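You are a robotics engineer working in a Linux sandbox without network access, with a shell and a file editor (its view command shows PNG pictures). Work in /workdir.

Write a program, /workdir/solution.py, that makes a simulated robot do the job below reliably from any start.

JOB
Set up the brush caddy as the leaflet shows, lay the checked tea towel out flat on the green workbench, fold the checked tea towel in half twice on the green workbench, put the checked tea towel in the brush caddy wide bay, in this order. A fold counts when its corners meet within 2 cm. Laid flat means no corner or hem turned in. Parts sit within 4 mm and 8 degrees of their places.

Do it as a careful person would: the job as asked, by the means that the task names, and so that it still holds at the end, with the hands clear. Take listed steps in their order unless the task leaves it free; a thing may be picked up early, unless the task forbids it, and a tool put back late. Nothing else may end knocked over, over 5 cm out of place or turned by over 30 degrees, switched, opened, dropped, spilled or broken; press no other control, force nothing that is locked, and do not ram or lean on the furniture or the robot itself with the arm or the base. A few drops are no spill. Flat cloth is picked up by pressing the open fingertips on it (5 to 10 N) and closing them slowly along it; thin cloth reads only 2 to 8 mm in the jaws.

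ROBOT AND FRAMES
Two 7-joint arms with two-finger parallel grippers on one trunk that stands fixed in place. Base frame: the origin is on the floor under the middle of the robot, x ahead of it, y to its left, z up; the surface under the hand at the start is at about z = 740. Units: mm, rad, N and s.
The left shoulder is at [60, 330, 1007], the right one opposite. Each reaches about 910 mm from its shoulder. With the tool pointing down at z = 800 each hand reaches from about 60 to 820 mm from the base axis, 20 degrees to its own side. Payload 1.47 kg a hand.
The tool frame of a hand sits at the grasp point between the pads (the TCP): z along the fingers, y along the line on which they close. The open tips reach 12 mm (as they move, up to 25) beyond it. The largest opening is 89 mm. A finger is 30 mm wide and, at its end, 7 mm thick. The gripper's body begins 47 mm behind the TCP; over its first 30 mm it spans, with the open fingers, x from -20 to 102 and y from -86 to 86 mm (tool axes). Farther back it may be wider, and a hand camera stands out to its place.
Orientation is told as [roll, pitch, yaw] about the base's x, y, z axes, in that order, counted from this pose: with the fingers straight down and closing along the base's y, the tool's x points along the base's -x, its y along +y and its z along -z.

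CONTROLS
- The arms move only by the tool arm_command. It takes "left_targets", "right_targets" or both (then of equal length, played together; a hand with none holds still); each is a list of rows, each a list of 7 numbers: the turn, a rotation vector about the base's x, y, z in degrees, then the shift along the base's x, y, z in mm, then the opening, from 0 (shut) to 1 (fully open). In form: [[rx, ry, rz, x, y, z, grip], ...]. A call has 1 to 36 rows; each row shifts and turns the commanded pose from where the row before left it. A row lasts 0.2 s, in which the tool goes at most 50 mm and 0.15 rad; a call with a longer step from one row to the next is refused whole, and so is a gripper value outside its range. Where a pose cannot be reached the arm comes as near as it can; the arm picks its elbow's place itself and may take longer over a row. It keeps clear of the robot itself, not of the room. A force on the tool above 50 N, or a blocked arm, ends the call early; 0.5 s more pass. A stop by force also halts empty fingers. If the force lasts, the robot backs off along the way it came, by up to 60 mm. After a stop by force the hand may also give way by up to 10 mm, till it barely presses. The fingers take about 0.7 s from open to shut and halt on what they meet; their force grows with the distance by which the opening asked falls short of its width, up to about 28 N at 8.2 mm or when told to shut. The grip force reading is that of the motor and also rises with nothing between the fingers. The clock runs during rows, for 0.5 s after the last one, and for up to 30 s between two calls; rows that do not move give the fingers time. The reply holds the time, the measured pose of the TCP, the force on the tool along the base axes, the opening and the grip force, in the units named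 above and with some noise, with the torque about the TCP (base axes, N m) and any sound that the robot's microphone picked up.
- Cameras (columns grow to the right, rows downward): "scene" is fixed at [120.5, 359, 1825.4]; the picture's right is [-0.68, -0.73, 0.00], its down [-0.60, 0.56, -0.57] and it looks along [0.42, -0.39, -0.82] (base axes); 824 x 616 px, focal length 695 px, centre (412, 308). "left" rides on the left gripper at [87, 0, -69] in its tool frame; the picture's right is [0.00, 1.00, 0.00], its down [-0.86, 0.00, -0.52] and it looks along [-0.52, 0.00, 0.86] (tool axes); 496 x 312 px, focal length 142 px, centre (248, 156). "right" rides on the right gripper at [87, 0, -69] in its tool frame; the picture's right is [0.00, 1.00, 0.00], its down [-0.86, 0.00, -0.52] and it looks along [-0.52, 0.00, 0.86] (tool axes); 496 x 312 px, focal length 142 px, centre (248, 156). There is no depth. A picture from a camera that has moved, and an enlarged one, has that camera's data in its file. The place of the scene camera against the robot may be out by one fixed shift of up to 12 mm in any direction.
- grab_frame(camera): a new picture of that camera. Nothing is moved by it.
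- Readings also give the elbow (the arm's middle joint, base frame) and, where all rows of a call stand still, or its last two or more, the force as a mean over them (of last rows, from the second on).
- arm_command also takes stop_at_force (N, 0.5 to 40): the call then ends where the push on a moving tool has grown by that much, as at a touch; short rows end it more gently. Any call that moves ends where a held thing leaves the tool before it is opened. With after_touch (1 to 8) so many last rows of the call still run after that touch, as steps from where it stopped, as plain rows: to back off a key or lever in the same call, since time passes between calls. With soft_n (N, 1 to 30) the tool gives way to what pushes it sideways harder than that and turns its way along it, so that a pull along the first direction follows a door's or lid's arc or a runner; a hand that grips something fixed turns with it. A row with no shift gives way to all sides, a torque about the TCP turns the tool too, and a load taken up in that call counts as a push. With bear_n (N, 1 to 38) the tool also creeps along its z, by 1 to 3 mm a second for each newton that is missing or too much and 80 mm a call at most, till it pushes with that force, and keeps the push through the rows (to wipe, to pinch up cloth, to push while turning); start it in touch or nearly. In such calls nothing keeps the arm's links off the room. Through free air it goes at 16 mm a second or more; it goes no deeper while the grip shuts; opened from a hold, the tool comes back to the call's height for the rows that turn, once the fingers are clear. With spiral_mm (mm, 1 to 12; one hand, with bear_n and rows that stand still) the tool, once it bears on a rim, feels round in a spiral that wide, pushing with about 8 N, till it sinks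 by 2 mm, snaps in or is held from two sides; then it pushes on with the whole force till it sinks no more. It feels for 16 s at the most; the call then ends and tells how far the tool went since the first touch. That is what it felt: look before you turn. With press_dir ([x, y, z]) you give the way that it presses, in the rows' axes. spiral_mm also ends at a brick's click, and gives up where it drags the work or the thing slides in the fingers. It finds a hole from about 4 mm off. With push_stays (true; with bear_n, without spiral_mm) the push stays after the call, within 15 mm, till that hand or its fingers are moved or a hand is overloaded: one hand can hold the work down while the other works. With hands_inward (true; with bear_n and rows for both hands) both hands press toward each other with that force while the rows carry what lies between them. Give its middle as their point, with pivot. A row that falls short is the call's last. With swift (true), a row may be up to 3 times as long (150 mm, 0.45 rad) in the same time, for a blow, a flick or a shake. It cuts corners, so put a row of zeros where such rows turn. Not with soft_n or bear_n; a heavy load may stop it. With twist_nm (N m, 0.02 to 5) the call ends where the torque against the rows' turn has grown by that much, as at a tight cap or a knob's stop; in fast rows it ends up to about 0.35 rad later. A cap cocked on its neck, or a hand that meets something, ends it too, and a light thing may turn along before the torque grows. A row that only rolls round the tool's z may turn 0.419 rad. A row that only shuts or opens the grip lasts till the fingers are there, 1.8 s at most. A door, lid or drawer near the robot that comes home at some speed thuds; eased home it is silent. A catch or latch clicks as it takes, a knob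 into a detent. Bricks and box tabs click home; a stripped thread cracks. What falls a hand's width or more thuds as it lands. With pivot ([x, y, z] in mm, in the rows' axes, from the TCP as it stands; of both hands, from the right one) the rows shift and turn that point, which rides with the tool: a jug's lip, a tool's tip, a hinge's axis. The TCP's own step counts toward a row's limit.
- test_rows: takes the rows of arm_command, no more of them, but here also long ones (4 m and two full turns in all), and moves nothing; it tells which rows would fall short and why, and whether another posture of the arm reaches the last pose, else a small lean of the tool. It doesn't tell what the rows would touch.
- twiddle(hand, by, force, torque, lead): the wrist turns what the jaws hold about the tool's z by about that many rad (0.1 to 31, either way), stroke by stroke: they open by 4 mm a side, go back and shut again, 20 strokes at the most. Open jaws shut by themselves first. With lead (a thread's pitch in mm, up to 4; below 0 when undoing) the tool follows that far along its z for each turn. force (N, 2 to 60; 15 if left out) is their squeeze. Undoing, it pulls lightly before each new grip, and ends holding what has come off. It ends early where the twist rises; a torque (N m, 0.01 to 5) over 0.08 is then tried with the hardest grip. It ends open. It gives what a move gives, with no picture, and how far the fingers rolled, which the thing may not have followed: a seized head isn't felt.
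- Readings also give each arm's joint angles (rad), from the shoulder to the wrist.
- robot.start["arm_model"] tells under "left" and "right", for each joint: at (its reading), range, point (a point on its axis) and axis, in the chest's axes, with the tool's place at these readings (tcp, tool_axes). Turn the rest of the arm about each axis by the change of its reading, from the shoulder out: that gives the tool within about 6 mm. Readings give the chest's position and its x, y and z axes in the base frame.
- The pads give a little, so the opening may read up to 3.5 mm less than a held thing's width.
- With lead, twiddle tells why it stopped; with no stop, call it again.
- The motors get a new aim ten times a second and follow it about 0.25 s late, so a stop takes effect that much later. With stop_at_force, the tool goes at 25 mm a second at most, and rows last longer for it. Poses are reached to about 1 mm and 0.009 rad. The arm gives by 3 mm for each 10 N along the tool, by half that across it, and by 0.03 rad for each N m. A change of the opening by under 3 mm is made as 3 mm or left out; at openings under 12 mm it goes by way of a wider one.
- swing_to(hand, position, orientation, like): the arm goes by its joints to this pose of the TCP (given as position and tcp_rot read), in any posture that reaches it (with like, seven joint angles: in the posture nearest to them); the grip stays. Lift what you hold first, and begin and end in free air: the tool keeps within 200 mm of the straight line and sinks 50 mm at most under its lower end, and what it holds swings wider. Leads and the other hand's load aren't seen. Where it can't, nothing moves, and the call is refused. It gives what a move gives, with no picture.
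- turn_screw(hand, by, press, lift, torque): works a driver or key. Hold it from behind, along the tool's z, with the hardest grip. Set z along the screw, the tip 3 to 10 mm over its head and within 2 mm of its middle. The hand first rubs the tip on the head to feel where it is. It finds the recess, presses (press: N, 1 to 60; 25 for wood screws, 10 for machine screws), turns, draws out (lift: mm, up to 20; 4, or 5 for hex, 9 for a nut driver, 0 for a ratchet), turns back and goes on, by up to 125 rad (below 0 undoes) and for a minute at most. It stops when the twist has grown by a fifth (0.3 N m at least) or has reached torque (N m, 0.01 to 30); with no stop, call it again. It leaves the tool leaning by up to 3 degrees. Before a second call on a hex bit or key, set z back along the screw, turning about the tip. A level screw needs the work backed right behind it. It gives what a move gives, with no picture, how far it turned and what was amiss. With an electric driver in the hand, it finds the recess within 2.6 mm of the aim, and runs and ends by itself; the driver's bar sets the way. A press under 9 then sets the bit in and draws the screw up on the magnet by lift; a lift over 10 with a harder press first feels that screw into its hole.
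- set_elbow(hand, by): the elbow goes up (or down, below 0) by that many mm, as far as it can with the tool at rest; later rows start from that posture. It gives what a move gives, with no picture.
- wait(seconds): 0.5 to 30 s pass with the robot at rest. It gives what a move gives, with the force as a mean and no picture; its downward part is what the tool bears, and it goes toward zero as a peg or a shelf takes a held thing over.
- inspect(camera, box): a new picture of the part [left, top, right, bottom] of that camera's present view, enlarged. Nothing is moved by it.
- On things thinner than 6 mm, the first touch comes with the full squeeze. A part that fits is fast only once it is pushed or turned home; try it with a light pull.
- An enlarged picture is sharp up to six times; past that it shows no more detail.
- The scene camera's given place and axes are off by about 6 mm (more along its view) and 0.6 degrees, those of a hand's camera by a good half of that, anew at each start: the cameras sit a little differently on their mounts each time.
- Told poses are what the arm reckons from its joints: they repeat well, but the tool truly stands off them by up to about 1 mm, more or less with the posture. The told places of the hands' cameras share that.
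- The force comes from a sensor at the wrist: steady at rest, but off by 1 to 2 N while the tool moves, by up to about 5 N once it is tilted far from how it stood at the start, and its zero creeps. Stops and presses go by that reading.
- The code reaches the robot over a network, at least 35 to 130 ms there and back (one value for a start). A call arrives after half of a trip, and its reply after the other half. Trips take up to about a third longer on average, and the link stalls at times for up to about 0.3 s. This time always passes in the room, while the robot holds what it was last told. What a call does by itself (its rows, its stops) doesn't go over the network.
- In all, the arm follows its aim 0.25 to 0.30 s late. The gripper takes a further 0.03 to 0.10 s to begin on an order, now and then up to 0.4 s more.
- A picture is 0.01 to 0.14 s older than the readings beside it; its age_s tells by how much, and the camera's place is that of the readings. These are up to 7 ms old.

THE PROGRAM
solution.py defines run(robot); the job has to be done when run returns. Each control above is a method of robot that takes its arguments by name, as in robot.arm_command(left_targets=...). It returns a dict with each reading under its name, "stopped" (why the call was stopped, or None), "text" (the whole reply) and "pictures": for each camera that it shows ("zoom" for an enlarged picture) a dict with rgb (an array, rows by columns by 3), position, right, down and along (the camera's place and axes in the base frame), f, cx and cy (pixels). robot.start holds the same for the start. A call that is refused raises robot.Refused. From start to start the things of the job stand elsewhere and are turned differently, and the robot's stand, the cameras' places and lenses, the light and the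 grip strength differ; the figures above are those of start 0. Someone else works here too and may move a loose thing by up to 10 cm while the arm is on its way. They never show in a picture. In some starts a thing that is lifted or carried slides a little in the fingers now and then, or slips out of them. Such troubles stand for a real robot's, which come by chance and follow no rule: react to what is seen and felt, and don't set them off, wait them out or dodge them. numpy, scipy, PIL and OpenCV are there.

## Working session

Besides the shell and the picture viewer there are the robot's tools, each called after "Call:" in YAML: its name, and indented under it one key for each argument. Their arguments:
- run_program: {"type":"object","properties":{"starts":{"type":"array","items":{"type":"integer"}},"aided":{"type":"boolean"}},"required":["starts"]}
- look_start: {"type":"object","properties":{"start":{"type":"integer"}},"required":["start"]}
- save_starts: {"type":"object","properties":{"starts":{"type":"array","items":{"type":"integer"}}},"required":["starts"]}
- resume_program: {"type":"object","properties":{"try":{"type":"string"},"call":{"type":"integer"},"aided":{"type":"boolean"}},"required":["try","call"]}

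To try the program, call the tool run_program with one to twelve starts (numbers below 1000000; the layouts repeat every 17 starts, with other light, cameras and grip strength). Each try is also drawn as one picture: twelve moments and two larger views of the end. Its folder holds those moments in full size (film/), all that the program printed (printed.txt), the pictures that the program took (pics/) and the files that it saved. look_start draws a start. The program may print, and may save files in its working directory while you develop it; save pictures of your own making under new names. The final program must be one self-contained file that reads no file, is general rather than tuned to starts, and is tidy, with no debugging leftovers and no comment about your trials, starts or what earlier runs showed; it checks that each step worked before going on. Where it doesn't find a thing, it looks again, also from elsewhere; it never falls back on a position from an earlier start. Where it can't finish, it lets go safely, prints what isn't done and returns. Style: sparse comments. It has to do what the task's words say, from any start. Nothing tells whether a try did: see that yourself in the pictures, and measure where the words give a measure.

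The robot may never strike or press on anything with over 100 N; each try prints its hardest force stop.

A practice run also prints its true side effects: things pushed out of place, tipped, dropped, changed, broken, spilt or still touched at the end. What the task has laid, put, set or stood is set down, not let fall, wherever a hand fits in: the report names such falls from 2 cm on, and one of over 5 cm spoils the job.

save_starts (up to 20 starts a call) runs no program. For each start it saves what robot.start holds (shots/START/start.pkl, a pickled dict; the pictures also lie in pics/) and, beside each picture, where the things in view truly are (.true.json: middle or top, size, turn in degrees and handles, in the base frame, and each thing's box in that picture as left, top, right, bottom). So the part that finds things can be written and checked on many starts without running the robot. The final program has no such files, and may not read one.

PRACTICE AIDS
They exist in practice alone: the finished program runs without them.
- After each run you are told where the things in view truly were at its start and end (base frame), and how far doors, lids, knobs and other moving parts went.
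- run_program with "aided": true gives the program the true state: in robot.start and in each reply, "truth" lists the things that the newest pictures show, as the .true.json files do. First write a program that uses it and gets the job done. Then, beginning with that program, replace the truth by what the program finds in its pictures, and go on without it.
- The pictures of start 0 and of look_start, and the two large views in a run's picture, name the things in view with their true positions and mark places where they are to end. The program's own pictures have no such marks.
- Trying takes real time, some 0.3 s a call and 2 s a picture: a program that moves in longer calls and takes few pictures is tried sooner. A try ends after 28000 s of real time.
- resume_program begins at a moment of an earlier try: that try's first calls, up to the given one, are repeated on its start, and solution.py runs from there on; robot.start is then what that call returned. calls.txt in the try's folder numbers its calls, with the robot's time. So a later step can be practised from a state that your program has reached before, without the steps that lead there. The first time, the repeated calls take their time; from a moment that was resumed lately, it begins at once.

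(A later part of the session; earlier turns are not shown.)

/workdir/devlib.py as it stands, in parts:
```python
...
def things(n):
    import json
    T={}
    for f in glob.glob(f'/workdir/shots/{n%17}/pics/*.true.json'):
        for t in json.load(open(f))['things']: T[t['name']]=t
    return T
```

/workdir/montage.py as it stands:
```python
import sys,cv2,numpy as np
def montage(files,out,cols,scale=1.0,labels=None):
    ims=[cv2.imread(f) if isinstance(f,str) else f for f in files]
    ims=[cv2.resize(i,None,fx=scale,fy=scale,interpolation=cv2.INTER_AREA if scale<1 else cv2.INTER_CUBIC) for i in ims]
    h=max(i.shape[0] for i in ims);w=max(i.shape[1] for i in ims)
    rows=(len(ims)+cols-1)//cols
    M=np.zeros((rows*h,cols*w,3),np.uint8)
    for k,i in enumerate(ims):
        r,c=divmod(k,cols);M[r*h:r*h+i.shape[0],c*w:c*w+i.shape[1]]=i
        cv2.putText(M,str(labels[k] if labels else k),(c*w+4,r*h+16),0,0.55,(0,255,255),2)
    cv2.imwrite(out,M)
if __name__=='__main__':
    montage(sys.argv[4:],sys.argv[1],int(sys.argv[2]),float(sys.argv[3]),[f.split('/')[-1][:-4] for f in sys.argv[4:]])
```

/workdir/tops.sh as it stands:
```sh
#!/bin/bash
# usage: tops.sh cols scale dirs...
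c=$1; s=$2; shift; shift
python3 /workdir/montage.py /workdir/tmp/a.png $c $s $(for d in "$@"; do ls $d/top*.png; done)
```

```bash
cd /workdir; ds=$(ls -d runs/* | tail -2); for d in $ds; do grep -v '^   \.' $d/log.txt; grep 'out of reach' $d/log.txt | cut -c1-250; done; ./tops.sh 2 0.9 $ds
```

```text
TOWEL [[668, -610, 745], [416, -467, 749], [423, -281, 837], [493, -465, 744]] 0.42 839.0 [290.0, 206.0, 218.0, 227.0]
PINCH right [437.3, -457.9] -170.44 0 2.4 766.3
SPAN 248.73
AIR [440.7, -286.7, 928.3] [450.2, -523.0, 926.0] 2.9 2.4
TOWEL [[616, -590, 749], [441, -525, 915], [433, -278, 915], [457, -412, 743]] 0.4 918.0 [250.0, 247.0, 219.0, 239.0]
TOWEL [[476, -549, 749], [279, -560, 752], [277, -283, 748], [514, -285, 741]] 0.68 771.0 [197.0, 277.0, 237.0, 267.0]
   . 83.4 rt218 l 11 [442.1, -288.2, 917.6] y132 F [-0.6, -0.6, -0.7] g 2.9 27.3  left hand out of reach, approached as far as the arm can: row 2 (row 2: the arm is stretched; short by 5.0 mm and 0.0 rad)
   . 83.4 rt218 r 11 [450.3, -457.8, 836.5] y-171 F [0.3, 0.2, -0.1] g 2.4 27.9  left hand out of reach, approached as far as the arm can: row 2 (row 2: the arm is stretched; short by 5.0 mm and 0.0 rad)
   . 88.9 rt233 l 9 [440.7, -286.7, 928.3] y132 F [-0.1, -0.3, -0.2] g 2.9 28.2 {'swift': True} left hand out of reach, approached as far as the arm can: row 1 (row 1: the arm is stretched; short by 79.0 mm and 0.0 rad)
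   . 88.9 rt233 r 9 [450.2, -523.0, 926.0] y-171 F [0.2, -0.1, -0.4] g 2.4 27.7 {'swift': True} left hand out of reach, approached as far as the arm can: row 1 (row 1: the arm is stretched; short by 79.0 mm and 0.0 rad)
TOWEL [[711, -592, 741], [486, -501, 741], [425, -281, 839], [425, -480, 742]] 0.39 850.0 [243.0, 248.0, 221.0, 307.0]
PINCH right [442.5, -475.2] -156.39 0 1.9 766.0
SPAN 237.08
AIR [442.0, -286.3, 933.1] [462.5, -516.2, 963.4] 2.4 1.9
TOWEL [[625, -579, 741], [435, -461, 747], [436, -280, 922], [450, -517, 924]] 0.34 947.0 [224.0, 252.0, 237.0, 261.0]
TOWEL [[549, -570, 741], [522, -295, 748], [285, -278, 756], [283, -538, 741]] 0.71 780.0 [276.0, 238.0, 260.0, 268.0]
   . 92.0 rt192 l 9 [444.0, -286.3, 928.4] y132 F [0.4, 0.3, -0.1] g 2.4 27.7  left hand out of reach, approached as far as the arm can: row 3 (row 3: the arm is stretched; short by 33.0 mm and 0.0 rad)
   . 92.0 rt192 r 9 [462.6, -475.2, 872.8] y-157 F [0.2, 0.5, 0.1] g 1.9 27.9  left hand out of reach, approached as far as the arm can: row 3 (row 3: the arm is stretched; short by 33.0 mm and 0.0 rad)
   . 96.7 rt206 l 9 [442.0, -286.3, 933.1] y132 F [0.2, 0.3, -0.2] g 2.4 27.7 {'swift': True} left hand out of reach, approached as far as the arm can: row 1 (row 1: the arm is stretched; short by 85.0 mm and 0.0 rad)
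   . 96.7 rt206 r 9 [462.5, -516.2, 963.4] y-157 F [0.1, 0.3, -0.2] g 1.9 27.8 {'swift': True} left hand out of reach, approached as far as the arm can: row 1 (row 1: the arm is stretched; short by 85.0 mm and 0.0 rad)
```

View /workdir/tmp/a.png

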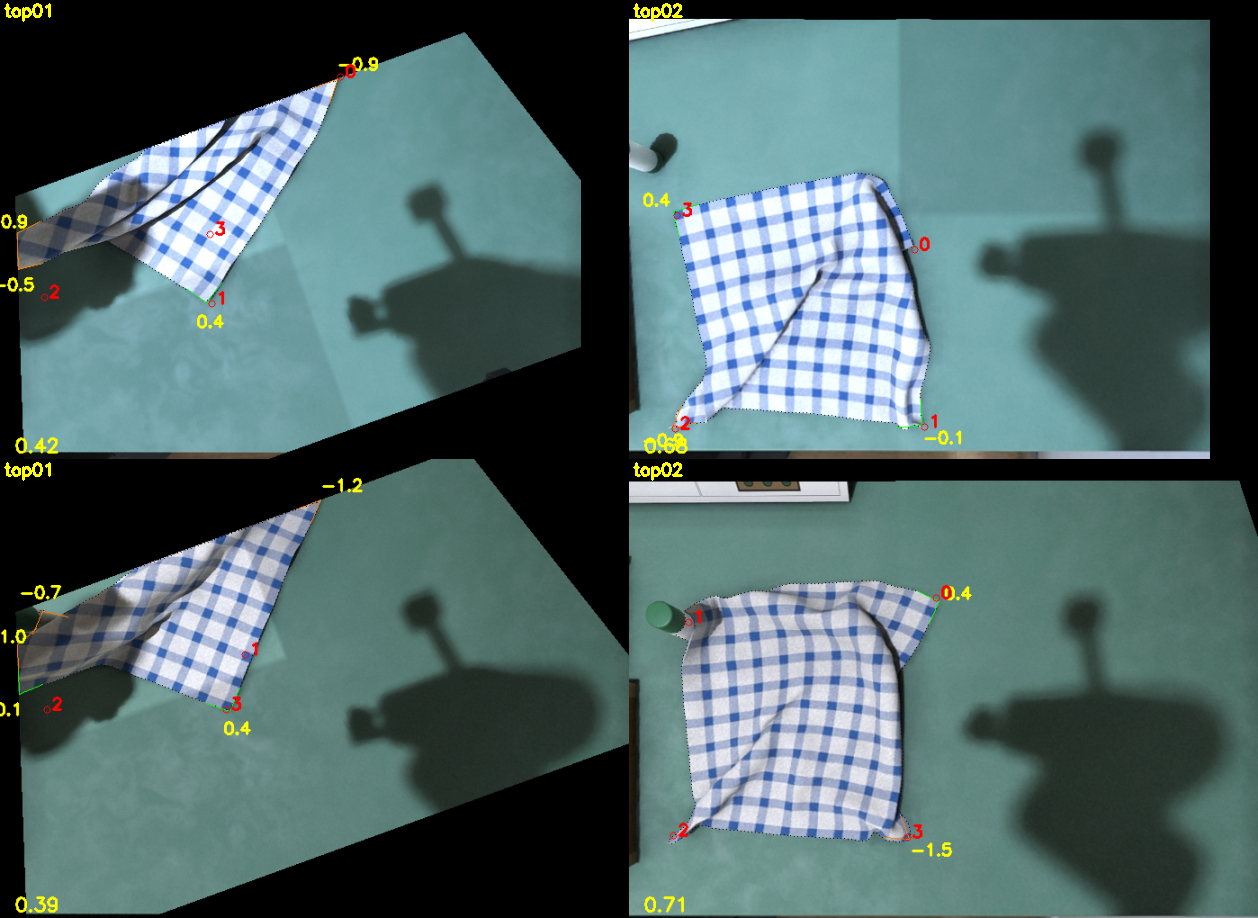

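```bash
cd /workdir; ls; wc -l src/*.py exp/*.py; cat src/00_head.py src/01_dev.py src/05_view.py src/10_kin.py
```

```text
build.py
devlib.py
exp
last.sh
lastn.sh
montage.py
pics
runs
shots
solution.py
src
start0
t_kin.py
tmp
tops.sh
   70 src/00_head.py
   43 src/01_dev.py
   45 src/05_view.py
   62 src/10_kin.py
  178 src/20_motion.py
  119 src/60_towel_seen.py
  115 src/70_towel.py
   55 exp/base0.py
   10 exp/c2.py
   99 exp/common.py
   20 exp/e1.py
   27 exp/e2.py
   37 exp/t1.py
   10 exp/t10.py
    5 exp/t11.py
   17 exp/t2.py
   32 exp/t3.py
   25 exp/t4.py
   16 exp/t5.py
   25 exp/t6.py
   17 exp/t7.py
   48 exp/t8.py
   12 exp/t9.py
 1087 total
"""Sets up the brush caddy, then spreads, folds and stows the tea towel. Units: mm, degrees, N."""
import cv2
import numpy as np
from scipy import ndimage
from scipy.optimize import least_squares
from scipy.spatial.transform import Rotation

UP = np.array([0.0, 0.0, 1.0])
TOOL_DOWN = np.diag([-1.0, 1.0, -1.0])
FULL_OPENING = 88.8
CAMERA = np.array([87.0, 0.0, -69.0])


class Failed(Exception):
    """A step that did not work."""


def norm(v):
    return float(np.linalg.norm(v))


def unit(v):
    v = np.asarray(v, float)
    return v / max(norm(v), 1e-9)


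def at(xy, z):
    return np.array([xy[0], xy[1], z], float)


def heading(v):
    return float(np.degrees(np.arctan2(v[1], v[0])))


def direction(angle):
    return np.array([np.cos(np.radians(angle)), np.sin(np.radians(angle))])


def perp(v):
    return np.array([-v[1], v[0]])


def wrap(angle, period=360.0):
    return (angle + period / 2) % period - period / 2


def turn(axis, angle):
    return cv2.Rodrigues(unit(axis) * np.radians(angle))[0]


def rotvec(R):
    return Rotation.from_matrix(R).as_rotvec()


def tool(yaw, pitch=0.0, roll=0.0):
    """Fingers down, the camera behind them as seen along yaw; pitch swings the tips forward, roll to the left."""
    return turn(UP, yaw) @ turn([0, 1, 0], -pitch) @ turn([1, 0, 0], roll) @ TOOL_DOWN


def split_pose(R):
    """An orientation as a lean of the fingers from the vertical (rotation vector) and a yaw."""
    axis = np.cross(-UP, R[:, 2])
    lean = unit(axis) * np.arctan2(norm(axis), -R[2, 2])
    return lean, heading(-(cv2.Rodrigues(-lean)[0] @ R)[:, 0])


def join_pose(lean, yaw):
    return cv2.Rodrigues(np.asarray(lean, float))[0] @ tool(yaw)


import time, pickle, json  # DEV
T0 = time.time()  # DEV
LOG = open("log.txt", "a")  # DEV
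TRUTH = {}  # DEV
COUNT = [0]  # DEV
def log(*a):  # DEV
    print(*[np.round(x, 1).tolist() if isinstance(x, np.ndarray) else (round(x, 2) if isinstance(x, float) else x) for x in a], file=LOG, flush=True)  # DEV
def log_reply(r, rows, options):  # DEV
    extra = [l for l in r["text"].split("\n") if not l.startswith(("left_", "right_", "chest", "clock", "head")) and "joints allow" not in l]  # DEV
    for h in rows:  # DEV
        s = h.side  # DEV
        log("   .", r["clock"], "rt%d" % (time.time() - T0), s[0], len(rows[h]), r[s + "_position"], "y%.0f" % split_pose(h.R)[1], "F", r[s + "_wrist_force"], "g", r[s + "_opening"], r[s + "_grip_force"], options or "", " | ".join(extra)[:300])  # DEV
def note_truth(reply, data, camera, rig):  # DEV
    COUNT[0] += 1  # DEV
    if "truth" in reply:  # DEV
        TRUTH["all"] = reply["truth"]  # DEV
        for t in reply["truth"]: TRUTH[t["name"]] = t  # DEV
    with open("views.pkl", "ab") as f:  # DEV
        pickle.dump(dict(n=COUNT[0], camera=camera, data={k: v for k, v in data.items() if k != "rgb"}, truth=reply.get("truth"), clock=rig.reply["clock"], tag=TRUTH.get("tag"), mount=rig.hands[camera].mount.error.copy() if camera in rig.hands else None, state={k: v for k, v in rig.reply.items() if k.startswith(("left_", "right_"))}), f)  # DEV
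def true_towel():  # DEV
    t = TRUTH.get("checked tea towel")  # DEV
    if t is None: return None, 0  # DEV
    C = np.array(t["own_corners"])  # DEV
    log("TOWEL", C.astype(int).tolist(), t["lies_open"], t["top_z"], np.linalg.norm(C - np.roll(C, -1, 0), axis=1).round())  # DEV
    return C, t["lies_open"]  # DEV
def draw_cloth(cl, C=None, label="", marks=()):  # DEV
    im = np.uint8(cl.plan.rgb[..., ::-1]).copy(); px = lambda xy: tuple(int(round(a)) for a in (cl.plan.origin - xy[:2])[::-1])  # DEV
    if cl.found:  # DEV
        for p in cl.outline[::4]: cv2.circle(im, px(p), 0, (0, 0, 0), 1)  # DEV
        for c in cl.corners:  # DEV
            for h in c.hems: cv2.line(im, px(c.tip), px(c.tip + h * 28), (0, 255, 0) if c.score > -0.3 else (0, 128, 255), 1)  # DEV
            cv2.putText(im, "%.1f" % c.score, px(c.tip - c.inward * 22 + [-5, 15]), 0, 0.6, (0, 255, 255), 2)  # DEV
    if C is not None:  # DEV
        for k, c in enumerate(C): cv2.circle(im, px(c), 4, (0, 0, 255), 1); cv2.putText(im, str(k), px(c + [0, -5, 0]), 0, 0.6, (0, 0, 255), 2)  # DEV
    for m in marks: cv2.drawMarker(im, px(m), (255, 0, 255), 0, 14, 2)  # DEV
    cv2.putText(im, label, (5, im.shape[0] - 8), 0, 0.7, (0, 255, 255), 2)  # DEV
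    return im  # DEV
SHOTS = [0]  # DEV
def note_cloth(cl, label=""):  # DEV
    C, o = true_towel(); SHOTS[0] += 1  # DEV
    cv2.imwrite("top%02d.png" % SHOTS[0], draw_cloth(cl, C, "%s %.2f %s" % (TRUTH.get("label", ""), o, label)))  # DEV
def note_air(self):  # DEV
    self.rig.picture("right"); log("AIR", self.left.p, self.right.p, self.left.opening, self.right.opening); true_towel()  # DEV
# ---------------------------------------------------------------- cameras

class Mount:
    """How a hand camera truly sits, against what is told: a turn and a shift in its own axes."""

    def __init__(self):
        self.error = np.zeros(6)


class View:
    """A picture with the geometry of its camera."""

    def __init__(self, data, mount=None):
        self.rgb = np.ascontiguousarray(data["rgb"])
        self.height, self.width = self.rgb.shape[:2]
        self.f, self.centre = float(data["f"]), np.array([data["cx"], data["cy"]], float) - 0.5
        u, _, vt = np.linalg.svd(np.array([data["right"], data["down"], data["along"]], float).T)
        self.told = np.array(data["position"], float), u @ vt
        self.mount = mount or Mount()

    @property
    def eye(self):
        return self.told[0] + self.told[1] @ self.mount.error[3:]

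    @property
    def axes(self):
        return self.told[1] @ cv2.Rodrigues(self.mount.error[:3])[0]

    def project(self, points):
        local = (np.asarray(points, float) - self.eye) @ self.axes
        return self.centre + self.f * local[..., :2] / np.maximum(local[..., 2:], 1.0)

    def rays(self, pixels):
        flat = (np.asarray(pixels, float) - self.centre) / self.f
        return np.concatenate([flat, np.ones_like(flat[..., :1])], -1) @ self.axes.T

    def on_level(self, pixels, z):
        rays = self.rays(pixels)
        return self.eye + rays * ((z - self.eye[2]) / np.minimum(rays[..., 2:], -1e-6))

    def inside(self, pixels, margin=0.0):
        u, v = pixels[..., 0], pixels[..., 1]
        return (u >= margin) & (v >= margin) & (u <= self.width - 1 - margin) & (v <= self.height - 1 - margin)


# ---------------------------------------------------------------- kinematics

JOINT_ROOM = np.array([0.2, 0.2, 0.2, 0.62, 0.3, 0.2, 0.2])


class Chain:
    """Forward and inverse kinematics of one arm, in the base frame."""

    def __init__(self, start, side):
        model = start["arm_model"][side]
        axes, origin = np.array(start["chest axes"]).T, np.array(start["chest position"])
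        self.zero = np.array(model["at"])
        self.low, self.high = np.array(model["range"]).T
        self.points = np.array(model["point"]) @ axes.T + origin
        self.axes = np.array([unit(a) for a in model["axis"]]) @ axes.T
        self.tcp = axes @ np.array(model["tcp"]) + origin
        self.frame = axes @ np.array(model["tool_axes"]).T
        self.shoulder = self.points[0]
        self.sign = np.sign(self.axes[0][2])

    def forward(self, q):
        R, t = np.eye(3), np.zeros(3)
        points, axes = np.zeros((7, 3)), np.zeros((7, 3))
        for i in range(7):
            points[i], axes[i] = R @ self.points[i] + t, R @ self.axes[i]
            step = cv2.Rodrigues(axes[i] * (q[i] - self.zero[i]))[0]
            R, t = step @ R, step @ (t - points[i]) + points[i]
        return R @ self.tcp + t, R @ self.frame, points, axes

    def track(self, q, p, R, rounds=40):
        """Joint angles near q for a pose, with the elbow kept up; None if it is out of reach."""
        q = np.array(q, float)
        for n in range(rounds):
            now, frame, points, axes = self.forward(q)
            error = np.r_[(p - now) / 300, cv2.Rodrigues(R @ frame.T)[0].ravel()]
            if n > 2 and norm(error) < 0.003:
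                return q
            J = np.vstack([np.cross(axes, now - points).T / 300, axes.T])
            inverse = J.T @ np.linalg.inv(J @ J.T + 1e-3 * np.eye(6))
            step = inverse @ error
            if n < 6:
                step -= (np.eye(7) - inverse @ J)[:, 2] * 0.4 * q[2]
            q += step * min(1.0, 0.4 / max(np.abs(step).max(), 1e-9))
        return None

    def posture(self, p, R):
        """The elbow-up posture for a pose, whatever the joint limits; None if it is out of reach."""
        q = np.array([self.sign * np.radians(heading(p - self.shoulder)), 0.0, 0, 1.7, 0, 1.2, 0])
        q[6] -= self.sign * np.radians(wrap(split_pose(R)[1] - split_pose(self.forward(q)[1])[1]))
        q = self.track(q, p, R, 60)
        if q is not None:
            q[[4, 6]] = wrap(q[[4, 6]], 2 * np.pi)
        return q

    def solve(self, p, R):
        """The same, but only if it leaves every joint some room."""
        q = self.posture(np.asarray(p, float), R)
        if q is None or np.any(q < self.low + JOINT_ROOM) or np.any(q > self.high - np.minimum(JOINT_ROOM, 0.3)):
            return None
        return q
```

```bash
cd /workdir; cat src/20_motion.py src/60_towel_seen.py
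```

```text
# ---------------------------------------------------------------- motion

class Hand:
    """One arm with its gripper and camera."""

    def __init__(self, rig, side):
        self.rig, self.side = rig, side
        self.chain = Chain(rig.reply, side)
        self.grip = FULL_OPENING if self.opening > 85 else self.opening
        self.grip = 0.0 if self.read("grip_force") > 15 else self.grip  # DEV
        self.mount = Mount()

    def read(self, name):
        return self.rig.reply[f"{self.side}_{name}"]

    @property
    def p(self):
        return np.array(self.read("position"), float)

    @property
    def R(self):
        return Rotation.from_euler("xyz", self.read("tcp_rot")).as_matrix() @ TOOL_DOWN

    @property
    def q(self):
        return np.array(self.read("joint angles"), float)

    @property
    def opening(self):
        return float(self.read("opening"))

    @property
    def force(self):
        return np.array(self.rig.reply.get(f"{self.side}_mean force", self.read("wrist_force")), float)

    def bearing(self, p):
        return heading(np.asarray(p)[:2] - self.chain.shoulder[:2])

    def reaches(self, p, R):
        return self.chain.solve(np.asarray(p, float), R) is not None

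    def pose(self, p, yaw, rise=0.0):
        """A pose at p with the fingers leaning outward just enough to reach it, and that much higher."""
        p = np.asarray(p, float)
        axis = at(-perp(direction(self.bearing(p))), 0)
        for lean in range(0, 76, 5):
            R = join_pose(axis * np.radians(lean), yaw)
            if self.reaches(p, R) and self.reaches(p + rise * UP, R):
                break
        return p, R

    def allows(self, p, yaw):
        """The yaw nearest to the one given that the wrist can take at p."""
        off = wrap(yaw - self.bearing(p))
        return yaw - off + np.copysign(max(abs(off), 24), off)

    def leg(self, start, end, q, speed, spin):
        """Poses along a straight line, turning the way round that the wrist allows."""
        (p0, R0), (p1, R1) = start, end
        (lean0, yaw0), (lean1, yaw1) = split_pose(R0), split_pose(R1)
        short = wrap(yaw1 - yaw0)
        best = None
        for swing in (short, short - np.copysign(360, short)):
            angle = abs(swing) + np.degrees(norm(lean1 - lean0))
            n = max(1, int(np.ceil(max(norm(p1 - p0) / speed, angle / spin) - 1e-6)))
            poses = [(p0 + (p1 - p0) * s, join_pose(lean0 + (lean1 - lean0) * s, yaw0 + swing * s))
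                     for s in np.arange(1, n + 1) / n]
            now, slack = q, 1.0
            for pose in poses:
                after = self.chain.track(now, *pose)
                now = now if after is None else after
                slack = min(slack, np.pi - 0.09 - np.abs(now[[4, 6]]).max())
            if best is None or slack > max(best[0] + 0.05, -0.02):
                best = slack, poses, now
            if slack > -0.02:
                break
        return best[1], best[2]

    def rows(self, *stops, speed=45.0, spin=8.0, grip=None):
        """Rows through the stops: points, or (point, orientation) pairs."""
        if grip is not None:
            self.grip = grip
        poses, q = [(self.p, self.R)], self.chain.posture(self.p, self.R)
        if q is None:
            q = self.q
        q[6] = self.q[6] + wrap(q[6] - self.q[6], 2 * np.pi)
        for stop in stops:
            p, R = stop if isinstance(stop, tuple) else (stop, poses[-1][1])
            more, q = self.leg(poses[-1], (np.asarray(p, float), R), q, speed, spin)
            poses += more
        return [self.row(b[0] - a[0], np.degrees(rotvec(b[1] @ a[1].T))) for a, b in zip(poses, poses[1:])]

    def row(self, shift=(0, 0, 0), spin=(0, 0, 0)):
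        return [*map(float, spin), *map(float, shift), float(np.clip(self.grip / FULL_OPENING, 0, 1))]

    def play(self, rows, **options):
        return self.rig.play({self: rows}, **options)

    def move(self, *stops, speed=45.0, spin=8.0, grip=None, **options):
        return self.play(self.rows(*stops, speed=speed, spin=spin, grip=grip), **options)

    def swing(self, p, R):
        """Goes through free air into the elbow-up posture for a pose."""
        like = self.chain.solve(p, R)
        if like is None:
            return False
        try:
            self.rig.reply = self.rig.robot.swing_to(
                hand=self.side, position=[float(x) for x in p], like=[float(x) for x in like],
                orientation=[float(x) for x in Rotation.from_matrix(R @ TOOL_DOWN).as_euler("xyz")])
        except self.rig.robot.Refused as e:
            log("swing refused", e)  # DEV
            return False
        log_reply(self.rig.reply, {self: []}, {"swing": self.q.tolist()})  # DEV
        return True

    def shift(self, by, speed=45.0, **options):
        n = max(1, int(np.ceil(norm(by) / speed)))
        return self.play([self.row(np.asarray(by, float) / n)] * n, **options)

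    def grip_rows(self, opening, steps=1):
        rows = []
        for self.grip in np.linspace(min(self.grip, self.opening) if opening < self.grip else self.opening,
                                     opening, steps + 1)[1:]:
            rows.append(self.row())
        return rows

    def set_grip(self, opening, steps=1):
        return self.play(self.grip_rows(opening, steps) + [self.row()])

    def picture(self, box=None):
        return self.rig.picture(self.side, box)


class Rig:
    """The robot with its latest readings."""

    def __init__(self, robot):
        self.robot, self.reply = robot, robot.start
        self.left, self.right = Hand(self, "left"), Hand(self, "right")
        self.hands = {"left": self.left, "right": self.right}

    def play(self, rows, **options):
        """Plays the rows of one or both hands; returns why they were cut short, if they were."""
        n = max(len(r) for r in rows.values())
        rows = {hand: r + [hand.row()] * (n - len(r)) for hand, r in rows.items()}
        for i in range(0, n, 36):
            self.reply = self.robot.arm_command(**{f"{h.side}_targets": r[i:i + 36] for h, r in rows.items()}, **options)
            log_reply(self.reply, rows, options)  # DEV
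            if self.reply["stopped"]:
                return self.reply["stopped"]
        return None

    def together(self, *stops, speed=40.0, **options):
        """Takes both hands through stops, each a pair of poses (left, right)."""
        hands = self.left, self.right
        rows, now = {h: [] for h in hands}, [(h.p, h.R) for h in hands]
        for stop in stops:
            steps = [(np.asarray(b[0], float) - a[0], np.degrees(rotvec(b[1] @ a[1].T))) for a, b in zip(now, stop)]
            n = int(np.ceil(max(max(norm(shift) / speed, norm(spin) / 8, 0.5) for shift, spin in steps)))
            for hand, (shift, spin) in zip(hands, steps):
                rows[hand] += [hand.row(shift / n, spin / n)] * n
            now = stop
        return self.play(rows, **options)

    def wait(self, seconds=0.5):
        self.reply = self.robot.wait(seconds=seconds)

    def picture(self, camera, box=None):
        if box is None:
            reply = self.robot.grab_frame(camera=camera)
        else:
            reply = self.robot.inspect(camera=camera, box=[int(b) for b in box])
        data = reply["pictures"][camera if box is None else "zoom"]
        note_truth(reply, data, camera, self)  # DEV
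        return View(data, self.hands[camera].mount if camera in self.hands else None)


# ---------------------------------------------------------------- seeing the towel

class Plan:
    """Pictures laid out on a level plane at 1 mm a pixel; rows run along -x and columns along -y."""

    def __init__(self, views, low, high, z):
        self.origin = np.array(high, float)
        rows, cols = np.ceil(self.origin - low).astype(int)
        self.xy = self.origin - np.stack(np.mgrid[:rows, :cols], -1)
        points = np.concatenate([self.xy, np.full((rows, cols, 1), z)], -1)
        total, weight = np.zeros((rows, cols, 3), np.float32), np.zeros((rows, cols), np.float32)
        for view in views:
            uv = view.project(points).astype(np.float32)
            border = np.minimum(uv, np.float32([view.width - 1, view.height - 1]) - uv).min(-1)
            w = np.clip(border / 10, 0, 1)
            total += w[..., None] * cv2.remap(view.rgb, uv[..., 0], uv[..., 1], cv2.INTER_LINEAR)
            weight += w
        self.seen = weight > 0.05
        self.rgb = total / np.maximum(weight, 1e-3)[..., None]

    def sample(self, image, xy):
        index = self.origin - np.asarray(xy, float)
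        return ndimage.map_coordinates(image, [index[..., 0], index[..., 1]], order=1, mode="nearest")


def chroma(rgb, blur=0.8):
    """Greenness and blueness, which hardly change with the light."""
    r, g, b = np.moveaxis(np.log(cv2.GaussianBlur(np.float32(rgb), (0, 0), blur) + 6), -1, 0)
    return g - (r + b) / 2, b - r


def disc(radius):
    return cv2.getStructuringElement(cv2.MORPH_ELLIPSE, (2 * radius + 1,) * 2)


def fit_line(points):
    centre = points.mean(0)
    _, s, vt = np.linalg.svd(points - centre, full_matrices=False)
    along = vt[0] * np.sign(vt[0] @ (points[-1] - points[0]))
    return centre, along, s[1] / np.sqrt(len(points))


def crossing(p, u, q, v):
    return p + u * np.linalg.solve(np.array([u, -v]).T, q - p)[0]


class Corner:
    def __init__(self, tip, hems, score):
        self.tip, self.hems, self.score = tip, hems, score
        self.inward = unit(hems[0] + hems[1])


class Cloth:
    """The towel as seen from above: its outline and the corners that lie free."""

    def __init__(self, plan, allowed):
        self.plan = plan
        green, self.blue = chroma(plan.rgb)
        allowed = allowed & plan.seen
        bench = allowed & (green > 0.6 * np.percentile(green[allowed], 70))
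        level, cast = np.median(green[bench]), np.median(self.blue[bench])
        self.grey = np.log(cv2.GaussianBlur(plan.rgb[..., 0], (0, 0), 0.8) + 6)
        checks = self.blue - ndimage.median_filter(self.blue[::4, ::4], 9).repeat(4, 0).repeat(4, 1)[
            :green.shape[0], :green.shape[1]] > 0.22
        mask = allowed & (green < 0.42 * level) & (self.blue > cast - 0.75)
        mask = cv2.morphologyEx(np.uint8(mask), cv2.MORPH_OPEN, disc(2))
        labels, n = ndimage.label(cv2.morphologyEx(mask, cv2.MORPH_CLOSE, disc(2)))
        votes = np.bincount(labels[checks & (ndimage.binary_erosion(mask, iterations=3))], minlength=n + 1)
        votes[0] = 0
        self.found = votes.max() > 150
        if not self.found:
            return
        self.mask = ndimage.binary_fill_holes(labels == votes.argmax())
        self.area = float(self.mask.sum())
        self.centre = plan.xy[self.mask].mean(0)
        self.outline = self.trace()
        self.corners = self.find_corners()

    def trace(self):
        """The outline, anticlockwise, a point each millimetre."""
        contour = max(cv2.findContours(np.uint8(self.mask), cv2.RETR_EXTERNAL, cv2.CHAIN_APPROX_NONE)[0], key=len)
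        points = ndimage.gaussian_filter1d(self.plan.origin - contour[:, 0, ::-1], 1.5, axis=0, mode="wrap")
        if cv2.contourArea(np.float32(points), True) < 0:
            points = points[::-1]
        points = np.vstack([points, points[:1]])
        run = np.r_[0, np.cumsum(np.linalg.norm(np.diff(points, axis=0), axis=1))]
        steps = np.arange(0, run[-1], 1.0)
        return np.stack([np.interp(steps, run, points[:, 0]), np.interp(steps, run, points[:, 1])], 1)

    def weave(self, tip, hems, size=30):
        """How well the checks near a corner run along its two hems, from -1 to 1."""
        a, b = np.mgrid[3:size + 3, 3:size + 3]
        patch = self.plan.sample(self.grey, tip + a[..., None] * hems[0] + b[..., None] * hems[1])
        slope = np.gradient(patch, axis=0) + 1j * np.gradient(patch, axis=1)
        return float(np.real(slope ** 4 / (np.abs(slope) ** 2 + 1e-9)).sum() / (np.abs(slope) ** 2).sum())

    def find_corners(self):
        line, n = self.outline, len(self.outline)
        before, after = line - np.roll(line, 12, 0), np.roll(line, -12, 0) - line
        bend = np.degrees(np.arctan2(before[:, 0] * after[:, 1] - before[:, 1] * after[:, 0], (before * after).sum(1)))
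        corners = []
        for i in np.flatnonzero((bend > 50) & (bend == ndimage.maximum_filter1d(bend, 25, mode="wrap"))):
            (p, u, e0), (q, v, e1) = (fit_line(line[(i + s * np.arange(4, 30)) % n]) for s in (1, -1))
            angle = np.degrees(np.arccos(u @ v))
            if not 45 < angle < 130:
                continue
            tip = crossing(p, u, q, v)
            score = self.weave(tip, (u, v)) - abs(angle - 90) / 70 - 0.2 * (e0 + e1) - max(0, norm(tip - line[i]) - 3) / 12
            corners.append(Corner(tip if norm(tip - line[i]) < 6 else line[i], (u, v), score))
        return sorted(corners, key=lambda c: -c.score)

    def corner_near(self, xy, within):
        near = [c for c in self.corners if norm(c.tip - xy) < within]
        return max(near, key=lambda c: c.score - norm(c.tip - xy) / (2 * within)) if near else None

    def farthest_from(self, xy):
        return self.outline[np.argmax(np.linalg.norm(self.outline - xy, axis=1))]
```

```bash
cd /workdir; cat src/70_towel.py exp/c2.py exp/t10.py exp/t11.py devlib.py last.sh lastn.sh tops.sh montage.py build.py
```

```text
# ---------------------------------------------------------------- handling the towel

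class Towel:
    """Works in the free part of the bench, between the caddy and the right wall."""

    def __init__(self, rig, front, wall, caddy_end, top):
        self.rig, self.left, self.right = rig, rig.left, rig.right
        self.front, self.wall, self.side, self.top = front, wall, caddy_end, top
        self.home = np.array([max(front + 35, 290), caddy_end - 50])
        self.low = top + 26

    def look(self, xy=None, height=470, yaw=180):
        hand = self.right
        centre = np.array([self.front + 210, self.side - 290]) if xy is None else xy
        R = tool(yaw, -13)
        p = at(centre, self.top + height) - R @ CAMERA
        if hand.p[2] < self.top + 160:
            hand.move(at(hand.p, self.top + 160))
        if abs(hand.q[2]) > 0.6:
            hand.move(at(hand.p, max(hand.p[2], self.top + 260)))
            hand.swing(p, R)
        hand.move((p, R), grip=FULL_OPENING)
        views = [hand.picture([u, v, u + 149, v + 94]) for u in (100, 247) for v in (0, 90)]
        plan = Plan(views, (self.front - 10, self.wall + 15), (self.front + 500, self.side + 10), self.top + 2)
        cloth = Cloth(plan, (plan.xy[..., 0] > self.front + 3) & (plan.xy[..., 1] < self.side - 3))
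        note_cloth(cloth)  # DEV
        return cloth

    def pinch(self, hand, xy, yaw, opening=46):
        for lean in range(0, 45, 2):
            R = tool(yaw, -lean)
            if hand.reaches(at(xy, self.low - 6), R) and hand.reaches(at(xy, self.low + 110), R):
                break
        hand.move((at(xy, self.low + 110), R), at(xy, self.low + 10), grip=opening)
        hand.shift([0, 0, -20], stop_at_force=2.5)
        hand.play([hand.row()] * 2 + hand.grip_rows(0, 6) + [hand.row()], bear_n=7, press_dir=[0, 0, -1])
        log("PINCH", hand.side, xy, yaw, lean, hand.opening, hand.p[2])  # DEV
        return hand.opening > 0.5

    def release(self, *hands):
        self.rig.play({h: h.grip_rows(34) + [h.row()] + [h.row([0, 0, 20])] + [h.row([0, 0, 45])] * 2 for h in hands})

    def park_left(self):
        self.left.move(at(self.left.p + [60, 40, 0], max(self.left.p[2], self.top + 250)),
                       self.left.pose([400, 50, self.top + 330], 110))

    def shake(self, hands, times=3, by=90):
        self.rig.play({h: [h.row([0, 0, by]), h.row([0, 0, -by])] * times + [h.row()] * 3 for h in hands}, swift=True)

    def stretch(self, span, x, z, yaws):
        """Lifts what both hands hold and draws it taut along y; returns the span."""
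        left, right, y = self.left, self.right, self.home[1]
        lift = tuple((h.p + [20, 0, 110], h.R) for h in (left, right))
        self.rig.together(lift, (left.pose([x, y, z], yaws[0], 100), right.pose([x, y - span + 40, z], yaws[1], 150)))
        right.shift([0, -100, 0], speed=20, stop_at_force=3)
        right.shift([0, 6, 0])
        log("SPAN", norm(left.p - right.p))  # DEV
        return norm(left.p - right.p)

    def lay_kite(self, corner):
        hand = self.right
        yaw = hand.allows(corner.tip, heading(-corner.inward))
        if not self.pinch(hand, corner.tip + 21 * corner.inward, yaw):
            return False
        way = direction(115)
        end = self.home + [15, -10]
        hand.move(at(hand.p, self.top + 200), hand.pose(at(end - 470 * way, self.top + 440), 115, 60))
        self.shake([hand], 2, 60)
        hand.move(hand.pose(at(end - 380 * way, self.top + 395), 115), (at(end - 30 * way, self.low + 25), tool(115)),
                  at(end, self.low + 4), speed=35)
        self.release(hand)
        return True

    def lay_triangle(self, cloth):
        left, right = self.left, self.right
        held = cloth.corner_near(self.home, 70)
        tail = cloth.farthest_from(held.tip)
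        i = np.argmin(np.linalg.norm(cloth.outline - tail, axis=1))
        p, along, _ = fit_line(cloth.outline[(i + np.arange(60, 90)) % len(cloth.outline)])
        p = p + 14 * perp(along)
        log("KITE", held.tip, tail, norm(tail - held.tip), p)  # DEV
        self.pinch(right, p, right.allows(p, heading(held.tip - p)))
        self.pinch(left, held.tip + 21 * held.inward, float(np.clip(heading(-held.inward) % 360, 100, 135)))
        span = self.stretch(350, self.home[0] + 50, self.top + 310, (95, 90))
        self.shake([left, right])
        note_air(self)  # DEV
        start, stops = left.p[:2], []
        for x, angle, heights in ((20, -80, (270, 250)), (70, -58, (150, 100)), (90, -48, (110, 40))):
            a, flat = start + [x, 0], np.sqrt(span ** 2 - (heights[0] - heights[1]) ** 2) - 4
            stops.append((left.pose(at(a, self.top + heights[0]), 180 + angle),
                          right.pose(at(a + flat * direction(angle), self.top + heights[1]), 180 + angle)))
        self.rig.together(*stops, speed=30)
        self.release(right)

    def lay_open(self, cloth):
        left, right = self.left, self.right
        a = left.p[:2]
        near = [c for c in cloth.corners if 150 < norm(c.tip - a) < 320]
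        corner = max(near, key=lambda c: c.score - c.tip[0] / 200)
        p = corner.tip + 21 * corner.inward
        self.pinch(right, p, heading(-corner.inward))
        span = self.stretch(265, self.home[0] + 120, self.top + 340, (110, 250))
        self.shake([left, right])
        note_air(self)  # DEV
        y, x = self.home[1], self.home[0]

        def pair(ahead, height, yaw):
            return left.pose([x + ahead, y, self.top + height], 180 - yaw), right.pose([x + ahead, y - span, self.top + height], 180 + yaw)

        self.rig.together(pair(310, 325, 70))
        self.rig.together(pair(250, 280, 70), pair(30, 60, 55), pair(0, 30, 50), speed=30)
        self.release(left, right)
        self.park_left()


def which(robot):
    import os
    return int(os.getcwd().split('start')[-1])
def site(rig):
    import json,glob
    T={}
    for f in glob.glob('/workdir/shots/%d/pics/*.true.json'%(which(0)%17)):
        for t in json.load(open(f))['things']: T[t['name']]=t
    t=T['green workbench']['top']; c=T['brush caddy']
    return Towel(rig,t[0]-395,t[1]-595,c['centre'][1]-160,740)
def run(robot):
    rig=Rig(robot); T=site(rig)
    T.park_left()
    cl=T.look()
    T.lay_kite(cl.corners[0])
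    cl=T.look()
    T.lay_triangle(cl)
    cl=T.look(rig.left.p[:2]+[20,-270],330,yaw=200)
    T.lay_open(cl)
    cl=T.look()
def run(robot):
    rig=Rig(robot); T=site(rig)
    cl=T.look(rig.left.p[:2]+[20,-270],330,yaw=200)
    T.lay_open(cl)
    cl=T.look()
import pickle,glob,os
def views(d):
    out=[]
    with open(d+'/views.pkl','rb') as f:
        while True:
            try: out.append(pickle.load(f))
            except EOFError: break
    files=sorted(glob.glob(d+'/pics/*.png'))
    files=[f for f in files if not os.path.basename(f).startswith('000_')]
    if len(files)==len(out):
        for v,f in zip(out,files): v['file']=f
    return out
import numpy as np,cv2
def source(*names):
    g={}
    for f in sorted(glob.glob('/workdir/src/*.py')):
        if '01_dev' in f: continue
        exec(compile(open(f).read(),f,'exec'),g)
    g['log']=lambda *a:None
    return g
def load(g,v,mount=None):
    d=dict(v['data']); d['rgb']=cv2.imread(v['file'])[...,::-1]
    if mount is None and v.get('mount') is not None:
        mount=g['Mount'](); mount.error=v['mount'].copy()
    return g['View'](d,mount)
def things(n):
    import json
    T={}
    for f in glob.glob(f'/workdir/shots/{n%17}/pics/*.true.json'):
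        for t in json.load(open(f))['things']: T[t['name']]=t
    return T
#!/bin/bash
cd /workdir; date; d=$(ls -d runs/* | tail -1); echo $d; grep -v '^   \.' $d/log.txt; grep -E 'reach|stopp|block' $d/log.txt | cut -c1-300; ./tops.sh ${1:-2} ${2:-0.8} $d
#!/bin/bash
# usage: lastn.sh cols scale [grep pattern]
cd /workdir; date; n=$(ls runs | tail -1 | cut -c1-3); ds=$(ls -d runs/${n}_* | sort -V)
for d in $ds; do echo $d; grep -E "${3:-PINCH|span|UNREACH|bad}" $d/log.txt | grep -v '^   \.'| cut -c1-200; grep -E 'out of reach|block|itself' $d/log.txt | sed -E 's/ F \[.*(left|right) hand out of reach[^(]*/ \1/' | cut -c1-150 | head -4; done; ./tops.sh $1 $2 $ds
#!/bin/bash
# usage: tops.sh cols scale dirs...
c=$1; s=$2; shift; shift
python3 /workdir/montage.py /workdir/tmp/a.png $c $s $(for d in "$@"; do ls $d/top*.png; done)
import sys,cv2,numpy as np
def montage(files,out,cols,scale=1.0,labels=None):
    ims=[cv2.imread(f) if isinstance(f,str) else f for f in files]
    ims=[cv2.resize(i,None,fx=scale,fy=scale,interpolation=cv2.INTER_AREA if scale<1 else cv2.INTER_CUBIC) for i in ims]
    h=max(i.shape[0] for i in ims);w=max(i.shape[1] for i in ims)
    rows=(len(ims)+cols-1)//cols
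    M=np.zeros((rows*h,cols*w,3),np.uint8)
    for k,i in enumerate(ims):
        r,c=divmod(k,cols);M[r*h:r*h+i.shape[0],c*w:c*w+i.shape[1]]=i
        cv2.putText(M,str(labels[k] if labels else k),(c*w+4,r*h+16),0,0.55,(0,255,255),2)
    cv2.imwrite(out,M)
if __name__=='__main__':
    montage(sys.argv[4:],sys.argv[1],int(sys.argv[2]),float(sys.argv[3]),[f.split('/')[-1][:-4] for f in sys.argv[4:]])
import sys,glob
dev='--final' not in sys.argv
extra=[a for a in sys.argv[1:] if not a.startswith('--')]
text=''.join(open(f).read() for f in sorted(glob.glob('/workdir/src/*.py'))+extra)
if not dev: text=''.join(l for l in text.splitlines(True) if not l.rstrip().endswith('# DEV'))
compile(text,'solution.py','exec')
open('/workdir/solution.py','w').write(text.rstrip()+'\n')
print(len(text.splitlines()),'lines')
```

```bash
cd /workdir; python3 - <<'E'
import devlib,numpy as np
for n in range(17):
    T=devlib.things(n)
    t=T['green workbench']['top']; c=T['brush caddy']; b=[v for k,v in T.items() if 'board' in k][0]; l=[v for k,v in T.items() if 'leaflet' in k][0]; w=T['checked tea towel']
    print(n,'front',t[0]-395,'wall',t[1]-595,'caddy',c['centre'][:2],c.get('turn'),'board',b['centre'][:2],b.get('turn'),'leaf',l['centre'][:2],l.get('turn'),'towel',np.round(np.array(w['own_corners'])[[0,2],:2]).astype(int).tolist())
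print(T.keys())
print(w)
E
python3 montage.py tmp/a.png 4 0.6 runs/015_start8/top*.png runs/015_start9/top*.png runs/015_start4/top*.png runs/015_start16/top*.png
```

```text
Traceback (most recent call last):
  File "<stdin>", line 4, in <module>
IndexError: list index out of range
```

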